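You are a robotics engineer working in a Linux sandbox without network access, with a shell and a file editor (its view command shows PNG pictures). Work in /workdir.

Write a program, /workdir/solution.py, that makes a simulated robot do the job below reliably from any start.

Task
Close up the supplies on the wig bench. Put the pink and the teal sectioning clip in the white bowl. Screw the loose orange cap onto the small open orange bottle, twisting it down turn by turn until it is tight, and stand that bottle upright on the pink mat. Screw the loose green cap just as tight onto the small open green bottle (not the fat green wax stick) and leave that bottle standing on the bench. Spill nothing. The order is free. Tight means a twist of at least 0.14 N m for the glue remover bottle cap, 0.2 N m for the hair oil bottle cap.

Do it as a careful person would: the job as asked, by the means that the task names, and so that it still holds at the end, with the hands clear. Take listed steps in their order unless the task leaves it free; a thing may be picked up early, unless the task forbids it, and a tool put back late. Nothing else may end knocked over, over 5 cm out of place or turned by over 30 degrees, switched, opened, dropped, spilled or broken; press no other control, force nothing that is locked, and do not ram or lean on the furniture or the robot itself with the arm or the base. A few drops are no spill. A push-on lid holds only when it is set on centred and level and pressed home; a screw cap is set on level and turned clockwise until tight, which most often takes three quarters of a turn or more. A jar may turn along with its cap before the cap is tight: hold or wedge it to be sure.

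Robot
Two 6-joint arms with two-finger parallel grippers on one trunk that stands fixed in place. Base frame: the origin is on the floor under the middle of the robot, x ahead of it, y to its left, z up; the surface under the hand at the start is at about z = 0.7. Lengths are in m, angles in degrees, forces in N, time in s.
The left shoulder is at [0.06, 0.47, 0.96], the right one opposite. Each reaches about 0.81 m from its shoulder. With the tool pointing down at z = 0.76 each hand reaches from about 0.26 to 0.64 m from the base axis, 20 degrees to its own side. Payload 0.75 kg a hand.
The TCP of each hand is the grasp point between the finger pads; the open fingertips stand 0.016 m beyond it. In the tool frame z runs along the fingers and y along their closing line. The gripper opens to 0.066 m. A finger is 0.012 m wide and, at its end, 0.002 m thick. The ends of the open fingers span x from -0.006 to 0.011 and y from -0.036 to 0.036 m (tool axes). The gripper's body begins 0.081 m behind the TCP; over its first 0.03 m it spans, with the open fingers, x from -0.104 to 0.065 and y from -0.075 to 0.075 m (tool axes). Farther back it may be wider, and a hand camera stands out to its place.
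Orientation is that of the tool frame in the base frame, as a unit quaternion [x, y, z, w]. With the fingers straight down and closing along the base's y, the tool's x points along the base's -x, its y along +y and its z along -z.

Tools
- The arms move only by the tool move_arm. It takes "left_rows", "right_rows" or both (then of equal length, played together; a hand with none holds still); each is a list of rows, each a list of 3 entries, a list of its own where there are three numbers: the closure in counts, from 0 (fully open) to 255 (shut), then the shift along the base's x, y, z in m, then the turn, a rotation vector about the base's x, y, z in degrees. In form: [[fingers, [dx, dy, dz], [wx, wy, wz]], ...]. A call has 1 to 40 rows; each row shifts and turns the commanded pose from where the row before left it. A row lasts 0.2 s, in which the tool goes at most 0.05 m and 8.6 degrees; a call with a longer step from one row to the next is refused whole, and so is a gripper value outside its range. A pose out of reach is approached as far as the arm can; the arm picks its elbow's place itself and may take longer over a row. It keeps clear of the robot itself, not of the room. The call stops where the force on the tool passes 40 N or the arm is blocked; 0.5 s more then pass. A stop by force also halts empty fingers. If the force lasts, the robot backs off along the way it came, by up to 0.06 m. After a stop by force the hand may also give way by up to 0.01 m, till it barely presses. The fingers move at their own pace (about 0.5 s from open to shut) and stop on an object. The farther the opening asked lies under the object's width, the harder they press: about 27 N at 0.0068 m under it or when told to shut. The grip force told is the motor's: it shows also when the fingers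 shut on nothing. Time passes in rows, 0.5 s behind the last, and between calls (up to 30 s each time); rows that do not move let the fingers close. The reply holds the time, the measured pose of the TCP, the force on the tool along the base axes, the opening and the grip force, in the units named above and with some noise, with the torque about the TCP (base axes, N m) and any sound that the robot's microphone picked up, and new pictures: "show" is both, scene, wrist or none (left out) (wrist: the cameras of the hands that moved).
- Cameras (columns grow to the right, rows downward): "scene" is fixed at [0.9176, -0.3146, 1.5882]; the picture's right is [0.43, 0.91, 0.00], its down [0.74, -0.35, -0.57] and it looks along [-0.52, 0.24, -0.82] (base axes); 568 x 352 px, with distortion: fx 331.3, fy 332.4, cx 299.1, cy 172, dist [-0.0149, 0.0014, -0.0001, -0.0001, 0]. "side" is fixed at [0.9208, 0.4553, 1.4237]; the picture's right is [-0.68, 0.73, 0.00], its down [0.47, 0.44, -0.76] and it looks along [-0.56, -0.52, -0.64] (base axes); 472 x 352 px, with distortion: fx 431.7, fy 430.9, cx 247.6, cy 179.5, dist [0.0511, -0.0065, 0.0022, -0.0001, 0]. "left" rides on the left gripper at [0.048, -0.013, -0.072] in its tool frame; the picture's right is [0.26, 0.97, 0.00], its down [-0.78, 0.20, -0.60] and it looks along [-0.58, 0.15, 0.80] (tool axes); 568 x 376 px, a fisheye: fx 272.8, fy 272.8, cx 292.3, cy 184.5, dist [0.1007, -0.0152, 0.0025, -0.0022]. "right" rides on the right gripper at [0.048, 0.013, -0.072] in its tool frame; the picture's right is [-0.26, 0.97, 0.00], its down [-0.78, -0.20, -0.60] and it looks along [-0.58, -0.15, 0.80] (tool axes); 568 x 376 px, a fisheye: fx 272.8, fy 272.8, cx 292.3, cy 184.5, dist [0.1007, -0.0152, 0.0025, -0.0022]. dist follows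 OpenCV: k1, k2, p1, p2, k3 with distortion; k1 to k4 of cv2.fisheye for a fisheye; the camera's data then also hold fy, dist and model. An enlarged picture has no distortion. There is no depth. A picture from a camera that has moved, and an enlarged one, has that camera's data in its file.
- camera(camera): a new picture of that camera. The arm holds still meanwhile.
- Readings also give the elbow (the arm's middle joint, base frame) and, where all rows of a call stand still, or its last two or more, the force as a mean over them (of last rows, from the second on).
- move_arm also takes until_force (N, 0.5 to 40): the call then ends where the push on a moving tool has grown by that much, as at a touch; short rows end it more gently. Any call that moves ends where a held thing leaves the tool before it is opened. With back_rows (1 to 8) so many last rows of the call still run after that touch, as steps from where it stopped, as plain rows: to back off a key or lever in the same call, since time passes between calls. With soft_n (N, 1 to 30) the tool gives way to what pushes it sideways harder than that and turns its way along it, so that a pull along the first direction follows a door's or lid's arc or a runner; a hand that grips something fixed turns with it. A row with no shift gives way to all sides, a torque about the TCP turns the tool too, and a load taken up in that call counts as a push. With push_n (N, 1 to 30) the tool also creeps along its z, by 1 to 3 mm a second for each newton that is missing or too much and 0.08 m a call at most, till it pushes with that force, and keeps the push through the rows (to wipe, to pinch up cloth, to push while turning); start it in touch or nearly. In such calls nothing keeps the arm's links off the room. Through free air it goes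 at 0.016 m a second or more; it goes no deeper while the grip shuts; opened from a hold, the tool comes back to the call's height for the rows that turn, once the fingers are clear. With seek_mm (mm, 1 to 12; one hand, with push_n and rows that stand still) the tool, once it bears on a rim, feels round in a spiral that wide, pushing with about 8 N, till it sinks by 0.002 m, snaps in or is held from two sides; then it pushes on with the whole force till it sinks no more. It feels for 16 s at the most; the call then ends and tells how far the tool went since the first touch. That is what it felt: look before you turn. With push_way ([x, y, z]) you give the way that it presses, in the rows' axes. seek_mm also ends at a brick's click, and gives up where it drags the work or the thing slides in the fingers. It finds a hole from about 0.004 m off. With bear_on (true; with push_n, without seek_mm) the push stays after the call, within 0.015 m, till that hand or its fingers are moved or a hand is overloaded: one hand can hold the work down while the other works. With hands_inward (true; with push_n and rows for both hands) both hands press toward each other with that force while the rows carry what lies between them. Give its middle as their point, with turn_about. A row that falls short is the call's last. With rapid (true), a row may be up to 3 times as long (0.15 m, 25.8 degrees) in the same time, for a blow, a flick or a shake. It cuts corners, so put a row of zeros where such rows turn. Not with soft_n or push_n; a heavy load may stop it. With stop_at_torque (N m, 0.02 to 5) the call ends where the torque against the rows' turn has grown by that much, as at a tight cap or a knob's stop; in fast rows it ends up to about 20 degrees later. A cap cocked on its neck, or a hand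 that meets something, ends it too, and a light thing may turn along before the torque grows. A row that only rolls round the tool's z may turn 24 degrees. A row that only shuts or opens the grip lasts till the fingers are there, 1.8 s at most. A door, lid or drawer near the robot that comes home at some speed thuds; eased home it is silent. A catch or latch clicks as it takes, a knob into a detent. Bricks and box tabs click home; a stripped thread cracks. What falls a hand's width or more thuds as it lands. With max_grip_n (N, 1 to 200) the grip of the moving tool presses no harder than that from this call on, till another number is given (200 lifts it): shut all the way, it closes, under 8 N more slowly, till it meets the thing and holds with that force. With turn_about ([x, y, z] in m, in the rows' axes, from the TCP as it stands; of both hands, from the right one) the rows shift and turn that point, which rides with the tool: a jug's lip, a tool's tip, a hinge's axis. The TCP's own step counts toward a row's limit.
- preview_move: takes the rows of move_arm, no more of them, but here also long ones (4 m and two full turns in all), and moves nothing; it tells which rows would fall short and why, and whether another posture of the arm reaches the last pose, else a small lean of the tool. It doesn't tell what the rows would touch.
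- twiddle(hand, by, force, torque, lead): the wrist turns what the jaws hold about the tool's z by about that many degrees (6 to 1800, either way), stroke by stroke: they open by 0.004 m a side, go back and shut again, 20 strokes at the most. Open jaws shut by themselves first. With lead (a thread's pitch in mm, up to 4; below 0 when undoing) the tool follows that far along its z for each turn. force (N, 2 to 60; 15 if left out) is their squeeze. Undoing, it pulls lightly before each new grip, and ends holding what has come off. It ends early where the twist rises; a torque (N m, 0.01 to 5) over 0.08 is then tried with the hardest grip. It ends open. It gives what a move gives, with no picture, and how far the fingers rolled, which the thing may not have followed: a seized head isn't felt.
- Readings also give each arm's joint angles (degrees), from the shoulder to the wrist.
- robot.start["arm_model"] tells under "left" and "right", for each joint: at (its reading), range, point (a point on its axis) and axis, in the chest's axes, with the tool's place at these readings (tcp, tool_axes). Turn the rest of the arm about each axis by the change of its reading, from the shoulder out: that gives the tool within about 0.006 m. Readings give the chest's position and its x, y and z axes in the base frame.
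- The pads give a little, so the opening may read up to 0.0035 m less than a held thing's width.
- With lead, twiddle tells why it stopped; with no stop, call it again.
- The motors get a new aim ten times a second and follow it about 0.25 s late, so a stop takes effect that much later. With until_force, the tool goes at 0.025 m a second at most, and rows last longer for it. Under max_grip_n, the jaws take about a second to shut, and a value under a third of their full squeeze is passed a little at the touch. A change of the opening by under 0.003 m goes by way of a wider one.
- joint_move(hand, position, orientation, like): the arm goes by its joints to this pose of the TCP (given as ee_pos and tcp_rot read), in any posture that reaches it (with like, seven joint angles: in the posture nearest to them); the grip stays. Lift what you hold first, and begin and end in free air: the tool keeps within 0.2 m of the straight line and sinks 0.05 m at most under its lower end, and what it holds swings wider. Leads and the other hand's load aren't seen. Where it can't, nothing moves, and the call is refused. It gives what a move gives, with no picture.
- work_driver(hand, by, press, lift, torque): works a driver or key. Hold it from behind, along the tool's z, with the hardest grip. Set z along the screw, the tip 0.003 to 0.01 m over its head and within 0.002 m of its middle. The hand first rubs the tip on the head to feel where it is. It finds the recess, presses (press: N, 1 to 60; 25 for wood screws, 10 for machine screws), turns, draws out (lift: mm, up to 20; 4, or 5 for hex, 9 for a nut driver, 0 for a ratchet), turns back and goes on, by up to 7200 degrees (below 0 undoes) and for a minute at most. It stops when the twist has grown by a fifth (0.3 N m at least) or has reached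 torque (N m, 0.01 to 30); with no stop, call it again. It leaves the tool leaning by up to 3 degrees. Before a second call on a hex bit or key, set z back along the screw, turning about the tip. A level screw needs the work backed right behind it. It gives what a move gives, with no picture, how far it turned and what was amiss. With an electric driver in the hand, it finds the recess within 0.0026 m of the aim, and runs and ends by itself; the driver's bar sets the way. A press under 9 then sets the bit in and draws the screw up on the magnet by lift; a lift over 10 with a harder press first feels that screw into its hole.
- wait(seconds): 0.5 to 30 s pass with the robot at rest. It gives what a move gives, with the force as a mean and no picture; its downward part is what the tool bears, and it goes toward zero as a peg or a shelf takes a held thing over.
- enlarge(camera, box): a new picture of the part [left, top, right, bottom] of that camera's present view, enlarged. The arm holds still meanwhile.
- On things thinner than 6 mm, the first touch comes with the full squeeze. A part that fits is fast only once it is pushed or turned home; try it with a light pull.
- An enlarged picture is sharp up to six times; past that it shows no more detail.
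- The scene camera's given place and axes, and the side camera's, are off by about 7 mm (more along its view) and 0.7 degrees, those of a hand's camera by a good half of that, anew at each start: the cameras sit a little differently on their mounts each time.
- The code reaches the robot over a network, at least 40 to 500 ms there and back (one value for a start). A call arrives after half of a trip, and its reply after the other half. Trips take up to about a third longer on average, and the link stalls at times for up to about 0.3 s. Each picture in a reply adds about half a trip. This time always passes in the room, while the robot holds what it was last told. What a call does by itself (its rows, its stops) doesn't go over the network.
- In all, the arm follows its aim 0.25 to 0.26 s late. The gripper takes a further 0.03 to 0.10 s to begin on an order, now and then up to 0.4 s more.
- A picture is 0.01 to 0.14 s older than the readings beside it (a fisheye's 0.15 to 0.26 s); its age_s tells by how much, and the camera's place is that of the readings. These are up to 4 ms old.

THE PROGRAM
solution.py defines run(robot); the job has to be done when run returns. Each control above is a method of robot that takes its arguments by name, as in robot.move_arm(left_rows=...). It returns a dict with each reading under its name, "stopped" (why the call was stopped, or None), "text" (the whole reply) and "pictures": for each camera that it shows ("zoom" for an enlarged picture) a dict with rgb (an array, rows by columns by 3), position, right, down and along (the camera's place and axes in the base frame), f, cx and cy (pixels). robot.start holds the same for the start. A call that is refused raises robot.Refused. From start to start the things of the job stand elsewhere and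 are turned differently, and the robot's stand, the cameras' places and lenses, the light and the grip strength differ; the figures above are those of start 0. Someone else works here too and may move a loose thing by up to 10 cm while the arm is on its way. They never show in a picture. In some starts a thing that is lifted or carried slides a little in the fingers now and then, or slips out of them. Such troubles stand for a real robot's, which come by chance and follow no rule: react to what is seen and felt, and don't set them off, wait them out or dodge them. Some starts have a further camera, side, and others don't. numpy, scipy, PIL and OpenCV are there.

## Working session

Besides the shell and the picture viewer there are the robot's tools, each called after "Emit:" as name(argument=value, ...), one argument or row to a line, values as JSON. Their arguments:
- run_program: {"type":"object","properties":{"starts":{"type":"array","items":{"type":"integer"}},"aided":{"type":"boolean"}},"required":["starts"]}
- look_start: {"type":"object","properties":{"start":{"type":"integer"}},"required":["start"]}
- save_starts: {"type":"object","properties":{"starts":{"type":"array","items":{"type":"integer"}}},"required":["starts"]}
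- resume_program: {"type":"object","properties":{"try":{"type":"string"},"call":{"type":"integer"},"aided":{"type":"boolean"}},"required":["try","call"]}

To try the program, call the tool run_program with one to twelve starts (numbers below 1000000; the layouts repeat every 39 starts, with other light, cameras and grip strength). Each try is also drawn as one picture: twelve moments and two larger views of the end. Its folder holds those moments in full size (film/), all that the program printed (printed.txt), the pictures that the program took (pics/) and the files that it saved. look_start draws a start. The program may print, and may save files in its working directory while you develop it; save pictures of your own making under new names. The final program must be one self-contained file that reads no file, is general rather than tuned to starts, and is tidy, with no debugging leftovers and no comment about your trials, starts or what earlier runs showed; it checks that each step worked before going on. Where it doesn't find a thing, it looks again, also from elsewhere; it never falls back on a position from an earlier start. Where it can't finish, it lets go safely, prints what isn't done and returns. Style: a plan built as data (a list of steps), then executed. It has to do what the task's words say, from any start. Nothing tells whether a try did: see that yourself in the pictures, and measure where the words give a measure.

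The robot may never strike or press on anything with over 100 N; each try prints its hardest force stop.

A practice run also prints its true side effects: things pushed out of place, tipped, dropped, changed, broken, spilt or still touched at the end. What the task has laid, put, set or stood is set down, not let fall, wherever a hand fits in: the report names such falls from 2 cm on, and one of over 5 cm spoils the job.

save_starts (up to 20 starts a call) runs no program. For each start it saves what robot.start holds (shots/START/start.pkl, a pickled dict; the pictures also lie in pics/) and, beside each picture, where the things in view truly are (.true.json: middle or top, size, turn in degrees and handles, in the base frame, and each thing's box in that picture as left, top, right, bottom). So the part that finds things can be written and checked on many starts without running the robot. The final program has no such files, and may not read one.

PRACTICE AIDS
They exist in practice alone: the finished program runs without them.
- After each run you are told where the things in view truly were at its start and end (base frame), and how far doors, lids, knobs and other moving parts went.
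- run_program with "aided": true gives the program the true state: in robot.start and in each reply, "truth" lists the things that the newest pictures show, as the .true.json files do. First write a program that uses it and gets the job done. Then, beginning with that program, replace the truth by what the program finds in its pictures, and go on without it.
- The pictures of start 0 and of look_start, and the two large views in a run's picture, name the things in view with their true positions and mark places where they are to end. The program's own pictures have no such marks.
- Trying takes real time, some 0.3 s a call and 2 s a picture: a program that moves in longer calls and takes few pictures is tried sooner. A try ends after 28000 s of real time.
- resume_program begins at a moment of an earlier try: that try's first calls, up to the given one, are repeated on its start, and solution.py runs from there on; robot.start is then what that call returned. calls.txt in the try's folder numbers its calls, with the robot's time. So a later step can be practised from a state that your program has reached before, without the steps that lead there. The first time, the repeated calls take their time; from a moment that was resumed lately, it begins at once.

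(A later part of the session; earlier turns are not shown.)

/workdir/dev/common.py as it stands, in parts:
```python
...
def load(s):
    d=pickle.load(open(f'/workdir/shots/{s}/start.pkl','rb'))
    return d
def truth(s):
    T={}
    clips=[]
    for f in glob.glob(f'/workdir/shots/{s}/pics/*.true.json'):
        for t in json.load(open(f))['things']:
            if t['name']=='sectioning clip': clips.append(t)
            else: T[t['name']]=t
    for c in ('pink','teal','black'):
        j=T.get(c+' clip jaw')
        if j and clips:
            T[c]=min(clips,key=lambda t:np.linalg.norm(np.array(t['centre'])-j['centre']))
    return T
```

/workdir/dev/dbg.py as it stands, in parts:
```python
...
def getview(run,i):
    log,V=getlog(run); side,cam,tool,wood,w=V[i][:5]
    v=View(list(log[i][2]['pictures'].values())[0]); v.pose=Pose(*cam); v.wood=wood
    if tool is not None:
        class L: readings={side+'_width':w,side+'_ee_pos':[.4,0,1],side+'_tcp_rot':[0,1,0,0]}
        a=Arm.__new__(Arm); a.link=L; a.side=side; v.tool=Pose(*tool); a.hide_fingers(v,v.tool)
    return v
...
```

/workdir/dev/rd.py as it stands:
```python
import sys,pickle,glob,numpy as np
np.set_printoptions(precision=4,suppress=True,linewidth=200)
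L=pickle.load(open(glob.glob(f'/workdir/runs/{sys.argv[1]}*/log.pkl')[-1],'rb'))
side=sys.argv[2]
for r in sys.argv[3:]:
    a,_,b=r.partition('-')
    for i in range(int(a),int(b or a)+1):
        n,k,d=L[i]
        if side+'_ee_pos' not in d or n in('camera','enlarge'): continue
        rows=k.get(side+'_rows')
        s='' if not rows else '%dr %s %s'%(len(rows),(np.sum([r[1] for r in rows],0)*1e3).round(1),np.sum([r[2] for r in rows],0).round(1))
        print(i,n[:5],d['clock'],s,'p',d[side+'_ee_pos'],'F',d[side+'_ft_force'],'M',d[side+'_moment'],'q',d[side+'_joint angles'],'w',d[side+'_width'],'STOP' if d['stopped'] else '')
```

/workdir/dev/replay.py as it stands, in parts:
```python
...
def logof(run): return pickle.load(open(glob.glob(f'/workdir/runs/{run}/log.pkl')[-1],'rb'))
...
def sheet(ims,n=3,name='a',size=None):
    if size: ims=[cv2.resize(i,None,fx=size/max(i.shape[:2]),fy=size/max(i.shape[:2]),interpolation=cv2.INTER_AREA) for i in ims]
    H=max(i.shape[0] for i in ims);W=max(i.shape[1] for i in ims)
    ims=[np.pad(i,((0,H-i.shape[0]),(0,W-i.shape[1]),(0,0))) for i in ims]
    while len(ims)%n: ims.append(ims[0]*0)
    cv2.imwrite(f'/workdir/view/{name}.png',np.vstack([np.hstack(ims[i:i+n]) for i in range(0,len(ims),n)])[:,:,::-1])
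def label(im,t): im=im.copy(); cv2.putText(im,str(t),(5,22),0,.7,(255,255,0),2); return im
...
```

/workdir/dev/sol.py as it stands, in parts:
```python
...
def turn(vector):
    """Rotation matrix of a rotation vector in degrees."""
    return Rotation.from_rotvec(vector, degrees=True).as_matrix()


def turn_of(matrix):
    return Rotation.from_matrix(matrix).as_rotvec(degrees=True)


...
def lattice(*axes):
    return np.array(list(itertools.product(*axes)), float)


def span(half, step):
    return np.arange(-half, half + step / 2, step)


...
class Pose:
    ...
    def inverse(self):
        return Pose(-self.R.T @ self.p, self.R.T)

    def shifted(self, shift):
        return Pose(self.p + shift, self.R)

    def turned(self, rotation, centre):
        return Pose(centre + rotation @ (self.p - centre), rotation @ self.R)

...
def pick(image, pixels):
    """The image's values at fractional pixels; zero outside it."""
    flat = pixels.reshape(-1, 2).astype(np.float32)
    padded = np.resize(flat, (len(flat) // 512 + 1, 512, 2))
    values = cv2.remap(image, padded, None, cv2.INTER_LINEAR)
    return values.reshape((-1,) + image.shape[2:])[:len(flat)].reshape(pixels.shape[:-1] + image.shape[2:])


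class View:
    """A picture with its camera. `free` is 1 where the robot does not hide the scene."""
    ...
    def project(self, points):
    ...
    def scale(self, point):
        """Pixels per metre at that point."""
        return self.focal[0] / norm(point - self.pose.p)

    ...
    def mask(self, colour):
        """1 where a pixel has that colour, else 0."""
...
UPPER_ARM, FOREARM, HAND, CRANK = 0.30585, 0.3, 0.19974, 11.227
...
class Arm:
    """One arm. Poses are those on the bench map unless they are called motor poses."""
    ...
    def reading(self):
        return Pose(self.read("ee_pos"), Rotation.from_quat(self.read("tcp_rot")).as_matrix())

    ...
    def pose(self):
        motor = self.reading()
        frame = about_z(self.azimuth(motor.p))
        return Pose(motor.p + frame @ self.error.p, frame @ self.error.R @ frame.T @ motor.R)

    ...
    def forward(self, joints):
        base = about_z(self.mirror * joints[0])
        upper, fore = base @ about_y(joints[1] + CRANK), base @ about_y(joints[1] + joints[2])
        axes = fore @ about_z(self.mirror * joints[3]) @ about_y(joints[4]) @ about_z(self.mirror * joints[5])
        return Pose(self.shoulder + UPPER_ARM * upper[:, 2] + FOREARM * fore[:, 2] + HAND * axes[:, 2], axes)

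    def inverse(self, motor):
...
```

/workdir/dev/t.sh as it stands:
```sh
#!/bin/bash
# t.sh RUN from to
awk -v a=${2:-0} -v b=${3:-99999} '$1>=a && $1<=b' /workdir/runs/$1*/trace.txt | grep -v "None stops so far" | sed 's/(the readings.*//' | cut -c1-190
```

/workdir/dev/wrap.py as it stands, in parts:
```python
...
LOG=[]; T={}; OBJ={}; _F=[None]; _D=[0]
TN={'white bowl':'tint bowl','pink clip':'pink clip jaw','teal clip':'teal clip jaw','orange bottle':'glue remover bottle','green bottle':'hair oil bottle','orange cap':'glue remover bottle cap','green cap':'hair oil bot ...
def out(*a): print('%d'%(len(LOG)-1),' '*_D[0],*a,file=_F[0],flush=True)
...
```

```bash
cd /workdir; dev/t.sh 017 445 506; python dev/rd.py 017 right 500-508 594-601 1062-1067;  dev/t.sh 017 698 711;
```

```text
446    grip 0.066 -> None right w0.0659 f0.0 
447    view right -> _ 0.59 [10.   0.7  9.2] [ 4.   0.4 -6.4] 
448    inspect right orange cap (0.4183 -0.2618 0.7000 y105 t0) -> [(0.4205 -0.2625 0.7000 y105 t0) 1] true [0.416, -0.27, 0.708] y-98.0 t0 
448   > take left orange bottle (-0.0079 0.0000 0.0594 y0 l80)
448    grip 0.066 -> None left w0.0655 f0.1 
453    settle (0.4419 -0.0278 0.8005 y-42 l80) 0.004 -> None left e[0.3 1.  1. ] 0.3 
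454    locate orange bottle (0.4734 -0.0561 0.7000 y-42 t0) 0.014 [6] -> (0.4685 -0.0554 0.7028 y-42 t6) 0.82 true [0.466, -0.066, 0.746] y-95.0 t0 
455    grip 0.06 -> None left w0.0605 f0.0 
457    settle (0.4419 -0.0278 0.7655 y-42 l80) 0.003 -> None left e[ 0.3  0.5 -0.1] 0.4 
458    locate orange bottle (0.4734 -0.0561 0.7000 y-42 t0) 0.014 [6] -> (0.4726 -0.0550 0.7004 y-42 t3) 0.77 true [0.466, -0.066, 0.746] y-95.0 t0 
460    settle (0.4676 -0.0509 0.7594 y-42 l80) -> None left e[-0.4  0.3 -1. ] 0.4 
461    locate orange bottle (0.4734 -0.0561 0.7000 y-42 t0) 0.014 [6] -> (0.4732 -0.0557 0.6992 y-42 t1) 0.79 true [0.466, -0.066, 0.746] y-95.0 t0 
462    grip 0 -> None left w0.0324 f26.5 
462   > seat right left orange cap
462    transfer orange cap [[0 (0.4734 -0.0561 0.7930 y-42 t0)]] [right] [orange bottle] -> [right (0.4205 -0.2625 0.7000 y30 t0) (0.0030 0.0000 0.0190 y0 l0)]  
462    > take right orange cap (0.0030 0.0000 0.0190 y0 l0)
462     grip 0.066 -> None right w0.0659 f0.1 
462     route right (0.4231 -0.2610 0.8600 y30 l0) -> [(0.3713 -0.3567 1.0241 y20 l-9) (0.3972 -0.3088 0.9420 y26 l-5) (0.4231 -0.2610 0.9000 y30 l0) (0.4231 -0.2610 0.8600 y30 l0)]  
467     view right -> _ 0.70 [4.5 3.3 3.5] [ 4.2 -0.3 -6.6] 
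468     inspect right orange cap (0.4205 -0.2625 0.7000 y30 t0) -> [(0.4214 -0.2618 0.7000 y30 t0) 1] true [0.416, -0.27, 0.708] y-98.0 t0 
469     grip 0.044 -> None right w0.0439 f0.0 
471     settle (0.4240 -0.2604 0.7540 y30 l0) 0.003 -> None right e[0.3 0.9 1. ] 0.3 
472     view right -> _ 0.49 [4.9 0.8 2.8] [ 3.4 -0.  -7.4] 
473     inspect right orange cap (0.4214 -0.2618 0.7000 y30 t0) -> [(0.4206 -0.2626 0.7000 y30 t0) 1] true [0.416, -0.27, 0.708] y-98.0 t0 
476     settle (0.4232 -0.2611 0.7190 y30 l0) -> None right e[0.2 0.4 0.8] 0.3 
477     view right -> _ 0.38 [5.7 0.1 4. ] [ 3.7  0.9 -7.8] 
478     inspect right orange cap (0.4206 -0.2626 0.7000 y30 t0) -> [(0.4235 -0.2610 0.7000 y30 t0) 1] true [0.416, -0.27, 0.708] y-98.0 t0 
479     grip 0 -> None right w0.0223 f26.0 
479    > carry right [[0 (0.4734 -0.0561 0.7930 y-42 t0)]] 0.022 [orange bottle]
479     route right (0.4744 -0.0559 0.8360 y14 l-1) -> [(0.4240 -0.2613 0.7362 y29 l-1) (0.5492 -0.1287 0.8073 y12 l-1) (0.4744 -0.0559 0.8360 y14 l-1) (0.4744 -0.0559 0.8360 y14 l-1)]  
484     locate orange cap (0.4724 -0.0563 0.8124 y15 t1) 0.012 [6] -> (0.4721 -0.0570 0.8131 y15 t3) 1.00 true [0.467, -0.064, 0.821] y-110.0 t2 
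485    view right -> _ 0.38 [12.9  6.2 19.2] [ 6.3  0.8 -4.7] 
488    settle (0.4751 -0.0561 0.8313 y14 l-1) -> None right e[ 0.1  0.  -0.8] 0.1 
489    locate orange bottle (0.4734 -0.0561 0.7000 y-42 t0) 0.002 [6] -> (0.4746 -0.0568 0.7018 y-42 t0) 0.69 true [0.466, -0.066, 0.747] y-95.0 t0 
489    locate orange cap (0.4735 -0.0561 0.8102 y15 t0) 0.01 [6] -> None 0.44 true [0.468, -0.074, 0.803] y-113.0 t2 
489    XX cap_over left orange cap the orange cap does not show over its bottle
489  > start_over
489   > put right [1559]
489    > carry right [1559] 0.015 []
489     route right (0.4736 -0.1547 0.7353 y-23 l-1) -> [(0.4752 -0.0561 0.8455 y14 l-1) (0.4744 -0.1054 0.8455 y-4 l-1) (0.4736 -0.1547 0.8455 y-23 l-1) (0.4736 -0.1547 0.7353 y-23 l-1)]  
495     locate orange cap (0.4725 -0.1544 0.7160 y-23 t0) 0.012 [6] -> (0.4727 -0.1545 0.7160 y-23 t2) 1.00 true [0.466, -0.172, 0.709] y-153.0 t3 
496    view right -> _ 0.24 [ 2.   2.6 18. ] [ 5.9  3.  -5.7] 
503    settle (0.4742 -0.1549 0.7282 y-23 l-3) 0.002 0.04 -> None right e[3.7 0.4 5.2] 0.6 
504    !! move_arm stopped in row 3 (right hand): the force on the tool passed its limit at 40 N 
504    XX lower right (0.4722 -0.1538 0.7000 y-23 t0) the right arm stopped: stopped in row 3 (right hand): the force on the tool passed its limit at 40 N 
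504   > put right [1559]
504    > carry right [1559] 0.015 []
504     route right (0.4742 -0.1549 0.7352 y-23 l-3) -> [(0.4779 -0.1544 0.7485 y-23 l-3) (0.4760 -0.1547 0.7485 y-23 l-3) (0.4742 -0.1549 0.7485 y-23 l-3) (0.4742 -0.1549 0.7352 y-23 l-3)] 
506     XX carry right [1559] 0.015 [] the right hand met something
506   > put right [1559]
506    > carry right [1559] 0.015 []
506     route right (0.4742 -0.1549 0.7352 y-23 l-3) -> [(0.4646 -0.1526 0.7483 y-22 l-4) (0.4694 -0.1537 0.7483 y-23 l-4) (0.4742 -0.1549 0.7483 y-23 l-3) (0.4742 -0.1549 0.7352 y-23 l-3)] 
500 move_ 581.0 2r [-5.7 -1.8 -5.3] [-0.9  1.1 -0. ] p [0.4778, -0.1578, 0.7157] F [-6.0, -11.8, 23.9] M [0.03, -0.28, 0.02] q [37.4, 51.3, 0.0, 77.0, -2.3, 47.5, 56.3] w 0.0223 
501 move_ 582.0 2r [-3.  -0.9 -5.1] [-0.4  0.5  0.3] p [0.4777, -0.1578, 0.7156] F [-8.5, -14.3, 28.2] M [0.28, -0.15, -0.18] q [37.4, 51.4, 0.0, 76.9, -2.3, 47.7, 56.2] w 0.0223 
502 move_ 583.0 2r [-2.1  0.7 -5.1] [0.2 0.1 0.1] p [0.4777, -0.1577, 0.7155] F [-9.7, -13.2, 34.6] M [-0.48, 0.29, -0.05] q [37.4, 51.4, 0.0, 76.8, -2.3, 47.7, 55.9] w 0.0223 
503 move_ 583.8 1r [17.2  5.6 30.2] [ 1.9 -2.8 -0.4] p [0.4778, -0.1577, 0.7155] F [8.4, 2.0, 12.1] M [-0.46, 0.43, 0.05] q [37.4, 51.5, 0.0, 76.8, -2.3, 47.7, 56.0] w 0.0223 
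504 move_ 584.8 6r [-14.5  -1.2 -41.3] [-1.3  2.3  0.3] p [0.4778, -0.1577, 0.7155] F [-3.5, -2.5, 3.0] M [0.04, -0.22, 0.04] q [37.4, 51.5, 0.0, 76.7, -2.3, 47.9, 56.0] w 0.0223 STOP
505 move_ 586.2 3r [ 3.7  5.6 39.3] [ 1.8 -1.3 -0.5] p [0.4795, -0.1545, 0.7404] F [13.3, 10.0, -10.1] M [0.13, -0.31, 0.06] q [37.4, 48.6, 0.0, 77.0, -1.6, 49.7, 56.1] w 0.0223 
506 move_ 587.4 3r [-24.7  -7.  -55.1] [-3.8  4.2  1.6] p [0.4646, -0.1559, 0.7153] F [6.7, 3.8, 11.4] M [-0.24, 0.41, -0.11] q [38.4, 50.8, 0.0, 78.1, -1.8, 48.6, 55.9] w 0.0223 
507 move_ 588.8 3r [10.   8.7 49.2] [ 2.5 -2.8 -0.1] p [0.465, -0.1536, 0.7343] F [13.7, 10.8, -9.9] M [0.08, -0.22, 0.08] q [38.6, 48.5, 0.0, 78.5, -1.8, 50.1, 55.9] w 0.0223 
508 move_ 589.7 2r [ -3.2 -11.2 -44.1] [-2.   2.5 -0.8] p [0.4645, -0.1587, 0.7151] F [-17.2, -11.4, 9.3] M [0.2, -0.21, -0.06] q [38.1, 50.9, 0.0, 77.9, -1.6, 49.4, 55.9] w 0.0223 
595 move_ 727.3 7r [ -4.7  -3.3 -54.6] [-0.3  0.2  1.6] p [0.4836, -0.1751, 0.7186] F [0.3, -0.7, 18.4] M [0.08, 0.19, -0.08] q [36.5, 51.4, 0.0, 76.2, -5.3, 50.6, 57.2] w 0.0428 
596 move_ 728.5 3r [-2.4 -1.4 -5.5] [-0.6  0.3  0.3] p [0.4837, -0.1751, 0.7185] F [-3.7, -2.7, 22.3] M [0.25, 0.19, -0.02] q [36.6, 51.4, 0.0, 76.3, -5.7, 50.5, 57.1] w 0.0432 
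597 move_ 729.7 3r [-3.1 -0.4 -5.4] [-0.1  0.6 -0.8] p [0.4835, -0.1748, 0.7182] F [-8.0, -7.2, 25.5] M [0.55, -0.18, -0.01] q [36.5, 51.4, 0.0, 76.3, -5.5, 50.4, 57.9] w 0.0428 
598 move_ 730.9 3r [-2.  -1.9 -5.2] [-0.6  0.3  0.4] p [0.4836, -0.1747, 0.7181] F [-6.9, -6.4, 31.6] M [0.31, 0.19, -0.1] q [36.6, 51.4, 0.0, 76.3, -5.7, 50.3, 57.9] w 0.0425 
599 move_ 732.1 3r [-3.6 -2.4 -5.5] [-0.6  0.8  0. ] p [0.4834, -0.1744, 0.7178] F [-11.6, -9.8, 33.7] M [0.82, -0.4, -0.03] q [36.6, 51.4, 0.0, 76.4, -5.7, 50.2, 57.9] w 0.0428 
600 move_ 733.1 3r [-0.1 -0.2 -3. ] [-0.2  0.3 -0. ] p [0.4836, -0.1752, 0.719] F [-0.4, -0.1, 5.0] M [0.25, -0.27, 0.07] q [36.5, 51.4, 0.0, 76.0, -5.7, 51.0, 57.6] w 0.045 STOP
601 move_ 734.1 1r [0. 0. 0.] [0. 0. 0.] p [0.4852, -0.1757, 0.7194] F [10.9, 6.7, 1.4] M [-0.05, 0.27, -0.08] q [36.5, 51.4, 0.0, 76.0, -5.9, 50.7, 57.9] w 0.0644 
1062 move_ 1264.9 11r [  28.9   44.3 -114.5] [-0.7 -0.2  1. ] p [0.5058, -0.0742, 0.7467] F [-13.7, -13.2, 6.3] M [-0.21, 0.32, -0.06] q [42.5, 51.1, 0.0, 73.9, -5.0, 31.6, -1.7] w 0.0436 
1063 move_ 1265.7 1r [ 2.  -0.7 10.5] [ 0.4 -0.3 -0.2] p [0.5059, -0.074, 0.7465] F [2.9, 4.8, -2.0] M [-0.31, 0.1, 0.01] q [42.5, 51.2, 0.0, 73.9, -5.2, 31.6, -1.5] w 0.0436 
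1066 move_ 1268.6 7r [ 16.1   8.9 -51.5] [-0.7  1.1  0.5] p [0.5249, -0.0606, 0.7169] F [-5.8, -4.3, 1.2] M [0.12, -0.33, 0.05] q [42.0, 58.9, 0.0, 64.2, -3.6, 33.1, -3.8] w 0.0436 STOP
1067 move_ 1269.5 1r [0. 0. 0.] [0. 0. 0.] p [0.523, -0.0589, 0.717] F [-3.1, -2.0, 0.1] M [0.24, -0.21, 0.03] q [42.2, 58.9, 0.0, 64.2, -3.4, 33.2, -3.8] w 0.0634 
698    inspect left green bottle (0.4122 0.0022 0.7000 y-53 t0) -> [(0.4151 -0.0010 0.7000 y-53 t0) 0.813] true [0.408, -0.012, 0.746] y-69.0 t0 
698   > bring green cap [247]
698    transfer green cap [247] [left right] [] -> None  
698    transfer green cap [39] [left right] -> [left (0.5909 0.1121 0.7000 y-49 t0) (-0.0013 0.0000 0.0194 y0 l24)]  
698    > take left green cap (-0.0013 0.0000 0.0194 y0 l24)
698     grip 0.066 -> None left w0.0659 f0.1 
701     view left -> _ 0.73 [ 0.1 16.2  6.3] [-1.9 -0.3  2.3] 
702     inspect left green cap (0.5909 0.1121 0.7000 y-49 t0) -> [(0.5906 0.1117 0.7000 y-49 t0) 1] true [0.58, 0.1, 0.708] y-90.0 t0 
703     grip 0.044 -> None left w0.0439 f0.1 
705     settle (0.5804 0.1235 0.7513 y-49 l24) 0.003 -> None left e[-0.1 -0.6  0.9] 0.3 
706     view left -> _ 0.66 [ 1.1 15.8  2.1] [-1.3 -0.2  2.7] 
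707     inspect left green cap (0.5906 0.1117 0.7000 y-49 t0) -> [(0.5894 0.1135 0.7000 y-49 t0) 0.694] true [0.58, 0.1, 0.708] y-90.0 t0 
709     settle (0.5885 0.1145 0.7194 y-49 l24) -> None left e[-1.1 -0.   1.3] 0.4 
710     view left -> _ 0.42 [ 3.3 15.4  0.7] [-1.3 -0.6  3.2] 
711     inspect left green cap (0.5894 0.1135 0.7000 y-49 t0) -> [(0.5912 0.1116 0.7000 y-49 t0) 0.588] true [0.58, 0.1, 0.708] y-90.0 t0 
711     XX take left green cap (-0.0013 0.0000 0.0194 y0 l24) the green cap does not show where it was
711  > start_over
```

```bash
cd /workdir; time python dev/replay.py 017_start1 -292 489 711 832 887 1006
```

```text
Trying to put the teal clip in the bowl: the right arm stopped: stopped in row 6 (right hand): the force on the tool passed its limit at 45 N (the readings are from after the stop); the commanded pose is now the measured one.
Trying to put the teal clip in the bowl: the right arm stopped: stopped in row 6 (right hand): the force on the tool passed its limit at 40 N (the readings are from after the stop); the commanded pose is now the measured one.
Trying to put the teal clip in the bowl: the right arm stopped: stopped in row 6 (right hand): the force on the tool passed its limit at 58 N (the readings are from after the stop); the commanded pose is now the measured one.
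Trying to put the teal clip in the bowl: the right arm stopped: stopped in row 6 (right hand): the force on the tool passed its limit at 53 N (the readings are from after the stop); the commanded pose is now the measured one.
Trying to put the teal clip in the bowl: the right arm stopped: stopped in row 6 (right hand): the force on the tool passed its limit at 54 N (the readings are from after the stop); the commanded pose is now the measured one.
Trying to put the teal clip in the bowl: the right arm stopped: stopped in row 6 (right hand): the force on the tool passed its limit at 49 N (the readings are from after the stop); the commanded pose is now the measured one.
Trying to screw the orange cap tight: neither hand can take the orange cap to its place.
Trying to screw the orange cap tight: the orange cap does not show over its bottle.
While letting go: the right arm stopped: stopped in row 3 (right hand): the force on the tool passed its limit at 40 N (the readings are from after the stop); the commanded pose is now the measured one.
While letting go: the right hand met something.
While letting go: the right hand met something.
Trying to screw the orange cap tight: there is no place where both hands reach the orange bottle.
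While letting go: the right hand met something.
While letting go: the right hand met something.
While letting go: the right hand met something.
Trying to screw the orange cap tight: there is no place where both hands reach the orange bottle.
While letting go: the right hand met something.
While letting go: the right hand met something.
While letting go: the right hand met something.
Trying to screw the orange cap tight: there is no place where both hands reach the orange bottle.
While letting go: the right hand met something.
Trying to screw the orange cap tight: the right arm stopped: stopped in row 3 (right hand): the force on the tool passed its limit at 40 N (the readings are from after the stop); the commanded pose is now the measured one.
Trying to screw the green cap tight: the green cap does not show where it was.
Trying to screw the green cap tight: the green cap does not show where it was.
Trying to screw the green cap tight: the green cap does not show where it was.
Trying to screw the green cap tight: the green cap does not show where it was.
Trying to screw the green cap tight: the green cap does not show where it was.
real	4m53.067s
user	4m45.317s
sys	0m12.884s
```

View /workdir/view/a.png

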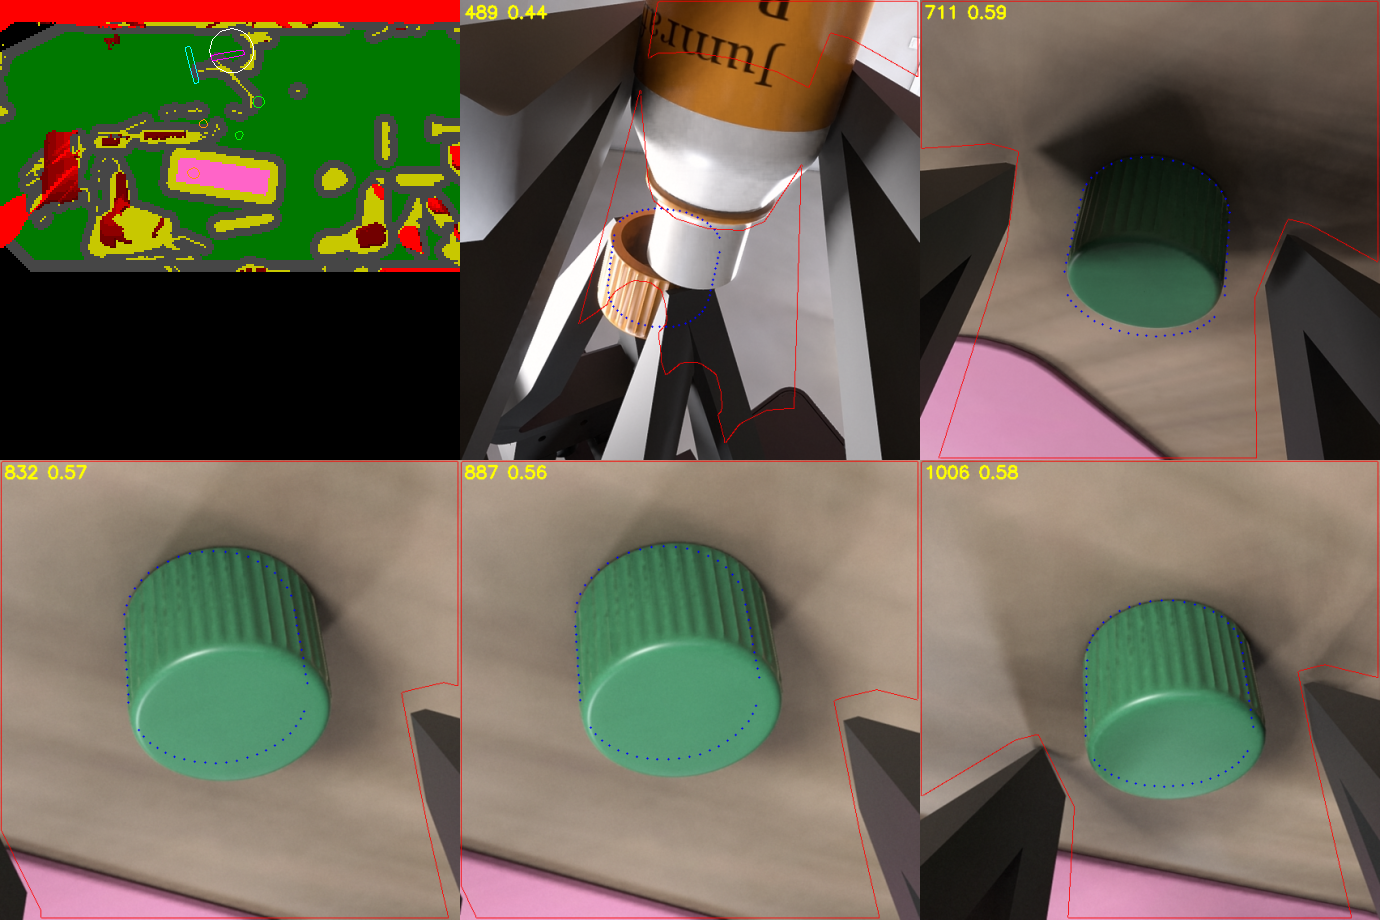

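```bash
cd /workdir; dev/t.sh 017 | grep -E " view right" | awk '{$2="";$3="";$4="";$5="";print}' | head -90 | paste - - | cut -c1-140
```

```text
12     0.60 [7.6 2.9 8. ] [ 4.2 -0.3 -3.8] 2s	26     0.61 [4.1 9.5 4.8] [ 4.4 -0.2 -4.9]
38     0.63 [4.7 6.9 4.8] [ 4.2 -0.3 -4.7] 2s	80     0.64 [10.1 2.2 7.3] [ 3.8 -0.5 -7.1]
85     0.36 [ 8.7 -6. 5.8] [ 3.3 0. -7.9]	99     0.71 [3.8 9.5 4.8] [ 4.4 -0.2 -4.8] 2s
110     0.75 [5. 7.1 4.9] [ 4.2 -0.4 -4.6] 3s	116     0.66 [10.4 1.7 7.5] [ 3.8 -0.5 -7.2]
121     0.37 [ 9.3 -5.4 5.6] [ 3.1 0.1 -8. ]	135     0.77 [3.9 9.6 4.8] [ 4.5 -0.3 -4.9]
146     0.80 [5.4 7. 5.2] [ 4.1 -0.3 -4.7] 2s	152     0.67 [9.9 2. 7.4] [ 3.8 -0.3 -7.2]
157     0.37 [ 9. -5.8 5.6] [ 3. 0.4 -8.2]	171     0.81 [3.6 9.2 4.4] [ 4.5 -0.2 -4.8] 2s
182     0.81 [5. 7.4 4.7] [ 4.2 -0.3 -4.7] 3s	188     0.68 [10.1 2.2 7.6] [ 3.9 -0.4 -7.1]
193     0.37 [ 9.7 -5.1 5.8] [ 3. 0. -8.]	207     0.83 [3.7 9.2 4.5] [ 4.5 -0.2 -4.8]
218     0.83 [5. 7. 4.9] [ 4.2 -0.3 -4.7]	224     0.68 [9.9 1.9 7.4] [ 3.8 -0.2 -7.1]
229     0.37 [ 9.6 -5.4 5.5] [ 2.9 0.2 -8. ]	243     0.85 [3.8 9.3 4.6] [ 4.6 -0.2 -4.8]
254     0.83 [5.4 7.2 5.1] [ 4.2 -0.3 -4.7] 3s	260     0.68 [10.3 1.9 7. ] [ 3.8 -0.4 -7.3]
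265     0.38 [ 9.4 -5.5 5.2] [ 2.9 0.3 -8.1]	279     0.86 [3.8 9.3 4.6] [ 4.5 -0.2 -4.9]
290     0.84 [5.1 7.4 4.9] [ 4.2 -0.3 -4.7] 3s	366     0.69 [3.6 9.6 4.5] [ 4.3 -0.2 -4.8]
375     0.83 [5.2 7.4 4.6] [ 4.2 -0.4 -4.7] 3s	383     0.71 [ 7.7 -2.6 4.4] [ 4.9 -0.3 -5.7]
388     0.60 [ 7.6 -4.8 3.5] [ 4.8 -0.4 -6.1]	394     0.47 [ 7.6 -5.5 3.3] [ 4.7 -0.5 -6.5]
402     0.54 [ 7.3 -3.9 3.4] [ 4.6 -0.7 -6.2]	413     0.74 [ 6.9 -1.2 4.8] [ 4.9 -0.4 -5.6]
417     0.65 [ 7.7 -5.6 3.9] [ 5.1 -0.4 -5.9]	422     0.75 [ 8.4 -8.2 3.3] [ 4.8 -0.2 -6.2]
427     0.59 [ 8.8 -9.2 3.4] [ 5. -0.3 -6.1]	436     0.55 [11.2 -2.1 6.6] [ 2.9 0.4 -7.4]
447     0.59 [10. 0.7 9.2] [ 4. 0.4 -6.4]	467     0.70 [4.5 3.3 3.5] [ 4.2 -0.3 -6.6]
472     0.49 [4.9 0.8 2.8] [ 3.4 -0. -7.4]	477     0.38 [5.7 0.1 4. ] [ 3.7 0.9 -7.8]
485     0.38 [12.9 6.2 19.2] [ 6.3 0.8 -4.7]	496     0.24 [ 2. 2.6 18. ] [ 5.9 3. -5.7]
529     0.16 [-1.9 3.3 7.9] [ 8.7 2. -5.5]	556     0.69 [2.8 9.3 3.5] [ 4.6 -0.3 -4.8]
566     0.79 [5.6 6.8 5.2] [ 4.3 -0.3 -4.6] 3s	588     0.57 [8.1 3.1 4.3] [ 4.1 -0.3 -5.5]
593     0.41 [ 7.7 10.8 12.3] [ 4.4 0.6 -6.9]	617     0.75 [3.2 8.9 4.3] [ 4.6 -0.3 -4.9]
627     0.79 [5.2 7. 5.1] [ 4.2 -0.3 -4.6] 3s	634     0.73 [ 7.2 -1.6 4.7] [ 5. -0.4 -5.8]
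639     0.64 [ 7. -3.7 4. ] [ 4.5 -0.3 -6.5]	643     0.40 [ 7.1 -4.6 3.7] [ 4.9 -0.3 -6.4]
651     0.41 [ 8.1 -2.6 3.4] [ 5.4 0.3 -5.7]	662     0.70 [ 6.3 -0.7 3.8] [ 5.3 -0.4 -5.1]
723     0.74 [3.5 9.2 4.4] [ 4.4 -0.3 -4.8]	734     0.80 [5.5 7.2 5. ] [ 4.2 -0.3 -4.8] 2s
776     0.58 [ 3. -8.5 -2.7] [ 4. -0.9 -5.4]	781     0.50 [ 2.5 -12.7 -3.6] [ 5.5 -1.7 -4.7]
786     0.36 [ 2.1 -11.6 -2.9] [ 5.7 -1. -4.5]	795     0.55 [ 7.4 -11.8 2.7] [ 5.4 -0.2 -6.2]
806     0.63 [ 4.7 -9. 3.1] [ 5. -0.5 -6.4]	826     0.63 [ 5.5 -4.9 4. ] [ 5.2 -0.2 -6. ]
831     0.29 [-10.5 -4.8 16.1] [ 5.7 1.4 -7. ]	849     0.65 [3.3 8.7 4.3] [ 4.5 -0.3 -4.9]
861     0.81 [5.4 6.9 5.1] [ 4.2 -0.3 -4.7] 2s	881     0.65 [ 5.5 -4.8 4. ] [ 5.2 -0.4 -6. ]
886     0.27 [-11. -6.2 15.3] [ 5.6 1.1 -6.8]	904     0.66 [3.5 8.4 4.2] [ 4.4 -0.3 -5. ]
916     0.82 [5.2 7.1 4.9] [ 4.2 -0.3 -4.7] 2s	936     0.67 [ 5.8 -4.7 4.2] [ 5.1 -0.4 -6.1]
941     0.28 [-10.3 -5.1 15.4] [ 5.6 1.3 -6.8]	959     0.66 [3.5 8.4 3.9] [ 4.5 -0.3 -4.9]
971     0.82 [5.4 7.2 5.2] [ 4.3 -0.3 -4.7] 2s	991     0.66 [ 5.6 -4.6 4.1] [ 5.2 -0.4 -5.9]
996     0.17 [-7.3 4.4 12. ] [ 3.5 -1.1 -7. ]	1005     0.20 [-4.5 4.3 9.2] [ 2.3 -1.4 -8.1]
1023     0.67 [3.8 8.8 4.5] [ 4.3 -0.3 -4.9]	1035     0.83 [5.3 7.2 5.1] [ 4.1 -0.3 -4.8] 2s
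1059     0.67 [ 5.7 -4.9 4. ] [ 5.2 -0.4 -6. ]	1064     0.17 [-9.2 -1.3 13.1] [ 4.7 -0.5 -6.5]
```

```bash
cd /workdir; cat > dev/kin1.py <<'E'
import sys,re; sys.path.insert(0,'/workdir/dev')
from replay import *
def data(run):
    L=logof(run); D={'left':[],'right':[]}
    for l in open(f'/workdir/runs/{run}/trace.txt'):
        m=re.match(r'(\d+) +view (left|right) -> _ ([\d.]+) \[(.*?)\] \[(.*?)\]',l)
        if not m: continue
        i=int(m[1]); j=i
        while 'left_ee_pos' not in L[j][2]: j-=1
        link=types.SimpleNamespace(readings=L[j][2]); a=Arm(link,m[2])
        a.error=Pose(np.array(m[4].split(),float)/1e3,turn(np.array(m[5].split(),float)))
        P=a.pose(); D[m[2]].append((i,float(m[3]),a.inverse(a.reading()),P.p,P.R))
    return D
if __name__=='__main__':
    pickle.dump(data('017_start1'),open('/tmp/k17.pkl','wb'))
E
python dev/kin1.py; cat > dev/kin2.py <<'E'
import sys; sys.path.insert(0,'/workdir/dev')
from replay import *
D=pickle.load(open('/tmp/k17.pkl','rb'))
def lev(q):
    e,w,t=np.sin(np.radians(np.cumsum(q[[1,2,4]])+[CRANK,0,0]))
    return e,w,t
for side in D:
    a=Arm.__new__(Arm); a.mirror=-1 if side=='left' else 1; a.shoulder=np.array([.06,-.47*a.mirror,.96])
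    d=[]
    for r in D[side]:
        if all(np.abs(r[2]-o[2]).max()>2 for o in d): d.append(r)
    def model(x,q):
        e,w,t=lev(q); dq=x[:6].copy(); dq[1]+=x[6]*(e+.6*w+.2*t); dq[2]+=x[7]*(w+.3*t); dq[4]+=x[8]*t
        P=a.forward(q+dq)
        return P.turned(turn(x[12:15]),np.array([.45,0,.7])).shifted(x[9:12]/1e3)@Pose(x[15:18]/1e3,turn(x[18:21]))
    sig=np.array([1.5,1.5,1.5,3,3,3,1,1,1,10,10,2,.2,.2,.7,1,1,1,.4,.4,.4])
    def res(x): return np.array([np.r_[(p-model(x,q).p)*1e3,turn_of(R@model(x,q).R.T)] for i,s,q,p,R in d])
    x=least_squares(lambda x:np.r_[(res(x)/[1,1,1,.3,.3,.3]).ravel(),x/sig],np.zeros(21),loss='soft_l1').x
    print(side,x.round(1))
    for r,e in zip(d,res(x)): print(r[0],r[1],r[3].round(2),e.round(1))
E
python dev/kin2.py
```

```text
left [-0.3 -0.6 -0.3  1.2  0.3  1.8  0.5 -0.8 -0.3  2.3 16.6 -0.6 -0.   0.3 -0.4 -0.2 -0.3  0.3 -0.1  0.  -0. ]
11 0.62 [0.36 0.24 1.05] [-0.2  0.3  0.7  0.3  0.2 -0.1]
25 0.67 [0.38 0.36 1.02] [ 0.4  1.4  0.6 -0.1  0.2 -0. ]
37 0.75 [0.28 0.2  1.02] [-0.2 -1.3  0.3  0.1  0.2  0.1]
44 0.72 [0.33 0.28 0.86] [-0.9  0.3 -0.3 -0.2  0.1  0.1]
49 0.78 [0.32 0.28 0.75] [-0.1 -0.1  0.1 -0.4 -0.3  0.1]
57 0.75 [0.32 0.27 0.72] [ 0.2 -0.5  0.2 -0.4 -0.2  0. ]
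64 0.37 [ 0.27 -0.09  0.84] [-0.7 -1.7  1.8  0.2  0.5  0.3]
76 0.59 [ 0.27 -0.04  0.86] [-0.8  0.5 -0.  -0.   0.3  0.2]
296 0.8 [0.48 0.25 0.86] [-1.1  1.3  0.  -0.   0.1 -0. ]
301 0.75 [0.49 0.24 0.78] [-0.5  1.2  0.1 -0.2  0.1 -0.2]
305 0.5 [0.5  0.23 0.75] [-0.1  0.7  0.1 -0.2  0.  -0.1]
313 0.17 [ 0.39 -0.    0.76] [ 4.1 -5.1 -6.6  1.8 -0.2  1. ]
324 0.62 [0.38 0.03 0.87] [-0.5 -0.8  1.   0.1  0.2  0.1]
328 0.8 [0.55 0.19 0.86] [-0.2 -0.1 -0.9  0.2 -0.1 -0.1]
333 0.77 [0.59 0.19 0.75] [ 1.1 -1.4 -0.8  0.1 -0.3  0. ]
339 0.64 [0.6  0.19 0.72] [ 1.1 -1.3  0.   0.1  0.   0.1]
347 0.57 [0.38 0.09 0.73] [-0.2  1.8 -1.  -0.5 -0.4 -0.6]
358 0.61 [0.34 0.13 0.86] [-2.   0.2 -0.8  0.2  0.1  0.2]
555 0.91 [0.38 0.35 1.02] [ 0.2  0.6  1.   0.   0.1 -0.1]
667 0.76 [0.51 0.1  0.86] [ 0.1 -0.2  0.7  0.2  0.2 -0. ]
672 0.73 [0.52 0.09 0.79] [ 0.5  1.2 -0.  -0.4 -0.1 -0.6]
676 0.46 [0.52 0.08 0.75] [ 1.  -1.2 -0.2  0.2 -0.  -0.2]
684 0.3 [0.41 0.   0.77] [-1.4 -0.6  1.1 -0.1  0.2 -0.6]
697 0.58 [0.4  0.02 0.86] [-0.1 -1.7  0.8  0.1  0.2  0.2]
701 0.73 [0.56 0.16 0.86] [-0.1  0.9  1.   0.1  0.3  0.2]
706 0.66 [0.58 0.12 0.75] [ 1.8 -0.4 -1.8  0.6 -0.1  0.5]
710 0.42 [0.59 0.11 0.72] [ 3.7 -2.  -3.   0.4 -0.4  1. ]
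740 0.76 [0.55 0.15 0.86] [-0.8  1.   0.2  0.2  0.2 -0.1]
745 0.83 [0.58 0.12 0.75] [ 0.7 -0.2  0.2 -0.  -0.1 -0.1]
751 0.58 [0.59 0.11 0.72] [ 1.1  0.9 -0.7 -0.4 -0.3 -0.2]
759 0.52 [0.38 0.08 0.74] [-0.6  1.9 -0.9 -0.3 -0.3 -0.4]
right [-1.5 -0.6  0.6  4.5  0.1  2.4  0.4 -0.7 -0.3  5.4  5.2  3.6  0.2 -0.  -0.2  0.8 -0.1 -0.4 -0.2  0.1  0. ]
12 0.6 [ 0.28 -0.08  1.06] [ 0.4  1.1  1.8 -0.5 -0.2 -0. ]
26 0.61 [ 0.36 -0.35  1.02] [ 0.5 -0.5  0.3  0.   0.1 -0. ]
38 0.63 [ 0.29 -0.2   1.02] [-0.9  0.2  0.2 -0.1 -0.1 -0. ]
80 0.64 [ 0.3  -0.26  0.86] [-0.4 -0.8 -0.4  0.1 -0.1 -0. ]
85 0.36 [ 0.29 -0.23  0.75] [ 1.1 -2.1  0.2  0.6  0.4  0.1]
99 0.71 [ 0.36 -0.34  1.02] [ 0.  -0.5  0.2 -0.   0.1  0. ]
383 0.71 [ 0.39 -0.02  0.86] [-0.3  1.1 -0.3 -0.1 -0.1  0. ]
388 0.6 [ 0.39 -0.    0.79] [ 0.1  1.  -0.5  0.1 -0.1  0.1]
394 0.47 [0.39 0.01 0.75] [ 0.2  0.8 -0.6  0.2 -0.1 -0.2]
402 0.54 [ 0.47 -0.05  0.77] [ 0.1  0.7 -0.6  0.2 -0.5 -0.1]
413 0.74 [ 0.46 -0.07  0.86] [-0.3  0.6  0.3 -0.  -0.2 -0. ]
417 0.65 [0.36 0.02 0.86] [-0.9  1.2 -0.9 -0.  -0.1 -0.1]
422 0.75 [0.38 0.07 0.75] [-0.3  1.7 -0.7 -0.2 -0.2 -0.1]
427 0.59 [0.38 0.08 0.72] [ 0.4  1.6 -0.6 -0.  -0.1 -0. ]
436 0.55 [ 0.42 -0.26  0.74] [ 0.4 -0.2  0.1  0.1 -0.1  0.1]
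447 0.59 [ 0.44 -0.32  0.86] [-0.5 -2.7  0.4  0.3  0.2  0. ]
467 0.7 [ 0.42 -0.26  0.85] [-0.2 -1.1 -0.6  0.2 -0.   0. ]
472 0.49 [ 0.43 -0.26  0.75] [ 0.9 -0.6 -0.6  0.   0.1  0. ]
477 0.38 [ 0.42 -0.26  0.72] [ 1.5  0.1  0.6  0.2  1.1 -0.1]
485 0.38 [ 0.47 -0.05  0.85] [ 0.3  8.6 15.   0.4  1.8  0.1]
496 0.24 [ 0.47 -0.16  0.74] [-4.5 -0.3 14.6 -0.1  3.9  1.3]
529 0.16 [ 0.47 -0.17  0.72] [-8.2 -2.3  4.1  2.9  4.5  1.5]
556 0.69 [ 0.37 -0.35  1.02] [-0.  -0.5  0.1  0.1 -0.   0.1]
588 0.57 [ 0.49 -0.17  0.86] [ 1.7  1.2  0.3 -0.4 -0.1  0.1]
593 0.41 [ 0.48 -0.16  0.76] [-3.7  8.6  8.9 -0.1  1.  -0.3]
634 0.73 [ 0.46 -0.08  0.86] [-0.1  0.7  0.1  0.  -0.1 -0.1]
639 0.64 [ 0.47 -0.06  0.79] [ 0.1  0.5  0.1 -0.2 -0.2 -0.4]
643 0.4 [ 0.48 -0.06  0.75] [ 0.4  0.2 -0.2  0.2  0.1 -0.1]
651 0.41 [ 0.63 -0.2   0.77] [ 2.7 -0.2 -0.2  0.   0.5 -0.3]
662 0.7 [ 0.61 -0.21  0.86] [ 0.8 -0.3 -0.2  0.1 -0.1 -0.1]
776 0.58 [0.3  0.04 0.85] [ 0.4  1.2 -0.3 -0.4 -0.9  0.3]
781 0.5 [0.36 0.07 0.75] [ 2.3 -0.8 -1.4  1.1 -0.   1.1]
786 0.36 [0.38 0.08 0.72] [ 1.1 -0.5 -0.1  0.6  0.5  1.2]
795 0.55 [ 0.53 -0.06  0.74] [ 1.1  0.5 -0.8  0.2  0.3  0.2]
806 0.63 [ 0.44 -0.13  0.86] [-1.2 -1.1 -1.3 -0.  -0.1 -0. ]
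826 0.63 [ 0.47 -0.1   0.86] [-0.9 -0.9 -0.6 -0.1  0.1 -0. ]
831 0.29 [ 0.5  -0.08  0.76] [-14.6  -9.3  12.3  -0.5   1.8  -0.6]
849 0.65 [ 0.38 -0.34  1.01] [-0.  -0.8  0.3  0.1 -0.   0. ]
881 0.65 [ 0.48 -0.12  0.86] [-0.8 -1.1 -0.8  0.1 -0.  -0. ]
1005 0.2 [ 0.52 -0.06  0.73] [-16.5   1.2   5.   -1.5  -2.5  -1.9]
1023 0.67 [ 0.38 -0.35  1.01] [ 0.1 -1.  -0.2  0.  -0.1 -0.1]
```

```bash
cd /workdir
cat dev/common.py | head -30; cat dev/dbg.py | head -50; python - <<'E'
import sys; sys.path.insert(0,'dev')
from replay import *
import json
ims=[]
for s in (1,2,12,20,25,5,17,24,26,35,37,38):
    st=pickle.load(open(f'shots/{s}/start.pkl','rb'))
    best=None
    for f in glob.glob(f'shots/{s}/pics/*.true.json'):
        j=json.load(open(f)); j=j if isinstance(j,list) else j.get('things',j)
        for t in j:
            if t['name']=='teal clip jaw': c=np.array(t['centre'])
    for cam in ('right','side','scene'):
        if cam not in st['pictures']: continue
        v=View(st['pictures'][cam]); g=lattice(span(.12,.0008),span(.12,.0008),[0]).reshape(301,301,3)+c
        im=pick(v.rgb,v.project(g)); sc=pick(v.mask('teal'),v.project(g)).sum()*v.scale(c)**.5
        if best is None or sc>best[0]: best=(sc,im)
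    ims.append(label(best[1],s))
sheet(ims,4)
E
```

```text
import pickle, json, glob, numpy as np, cv2, os
def load(s):
    d=pickle.load(open(f'/workdir/shots/{s}/start.pkl','rb'))
    return d
def truth(s):
    T={}
    clips=[]
    for f in glob.glob(f'/workdir/shots/{s}/pics/*.true.json'):
        for t in json.load(open(f))['things']:
            if t['name']=='sectioning clip': clips.append(t)
            else: T[t['name']]=t
    for c in ('pink','teal','black'):
        j=T.get(c+' clip jaw')
        if j and clips:
            T[c]=min(clips,key=lambda t:np.linalg.norm(np.array(t['centre'])-j['centre']))
    return T
import sys; sys.path.insert(0,'/workdir/dev')
import build, pickle
import sol
from sol import *
from common import load, truth
np.set_printoptions(precision=2,suppress=True,linewidth=170)
def readpose(d,h): return Pose(np.array(d[h+'_ee_pos']),Rotation.from_quat(d[h+'_tcp_rot']).as_matrix())
def draw(v,outline,colour,pose,im=None,col=(0,0,255)):
    im=v.rgb.copy() if im is None else im
    for pts,*_ in outline(colour,pose.inverse()(v.pose.p)):
        for u in v.project(pose(pts)): cv2.circle(im,tuple(np.round(u).astype(int)),1,col,-1)
    return im
def sheet(ims,n=3,name='a',size=None):
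    if size: ims=[cv2.resize(i,None,fx=size/max(i.shape[:2]),fy=size/max(i.shape[:2]),interpolation=cv2.INTER_AREA) for i in ims]
    H=max(i.shape[0] for i in ims);W=max(i.shape[1] for i in ims)
    ims=[np.pad(i,((0,H-i.shape[0]),(0,W-i.shape[1]),(0,0))) for i in ims]
    while len(ims)%n: ims.append(ims[0]*0)
    cv2.imwrite(f'/workdir/view/{name}.png',np.vstack([np.hstack(ims[i:i+n]) for i in range(0,len(ims),n)])[:,:,::-1])
_L={}
def getlog(run):
    if run not in _L: _L[run]=(pickle.load(open(f'/workdir/runs/{run}/log.pkl','rb')),pickle.load(open(f'/workdir/runs/{run}/views.pkl','rb')))
    return _L[run]
def getview(run,i):
    log,V=getlog(run); side,cam,tool,wood,w=V[i][:5]
    v=View(list(log[i][2]['pictures'].values())[0]); v.pose=Pose(*cam); v.wood=wood
    if tool is not None:
        class L: readings={side+'_width':w,side+'_ee_pos':[.4,0,1],side+'_tcp_rot':[0,1,0,0]}
        a=Arm.__new__(Arm); a.link=L; a.side=side; v.tool=Pose(*tool); a.hide_fingers(v,v.tool)
    return v
def startviews(s):
    d=load(s); V={}
    for c,(p,R,w,f,m) in pickle.load(open(f'/workdir/cache/v{s}.pkl','rb')).items():
        v=View(d['pictures'][c]); v.pose=Pose(p,R); v.wood=w; v.free=f.astype(np.float32); V[c]=v
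    return V
NAMES={('bowl','white'):'tint bowl',('clip','pink'):'pink',('clip','teal'):'teal',('bottle','orange'):'glue remover bottle',('bottle','green'):'hair oil bottle',('cap','orange'):'glue remover bottle cap',('cap','green'):'hair oil bottle cap'}
def fulltruth(s):
    T=truth(s); m=T['heat mat']; M=Pose(np.array(m['top']),about_z(m['yaw']-82))
    T.setdefault('glue remover bottle cap',{'centre':M([-.04,.3,0])});T.setdefault('hair oil bottle cap',{'centre':M([-.05,.22,0])}); return T
```

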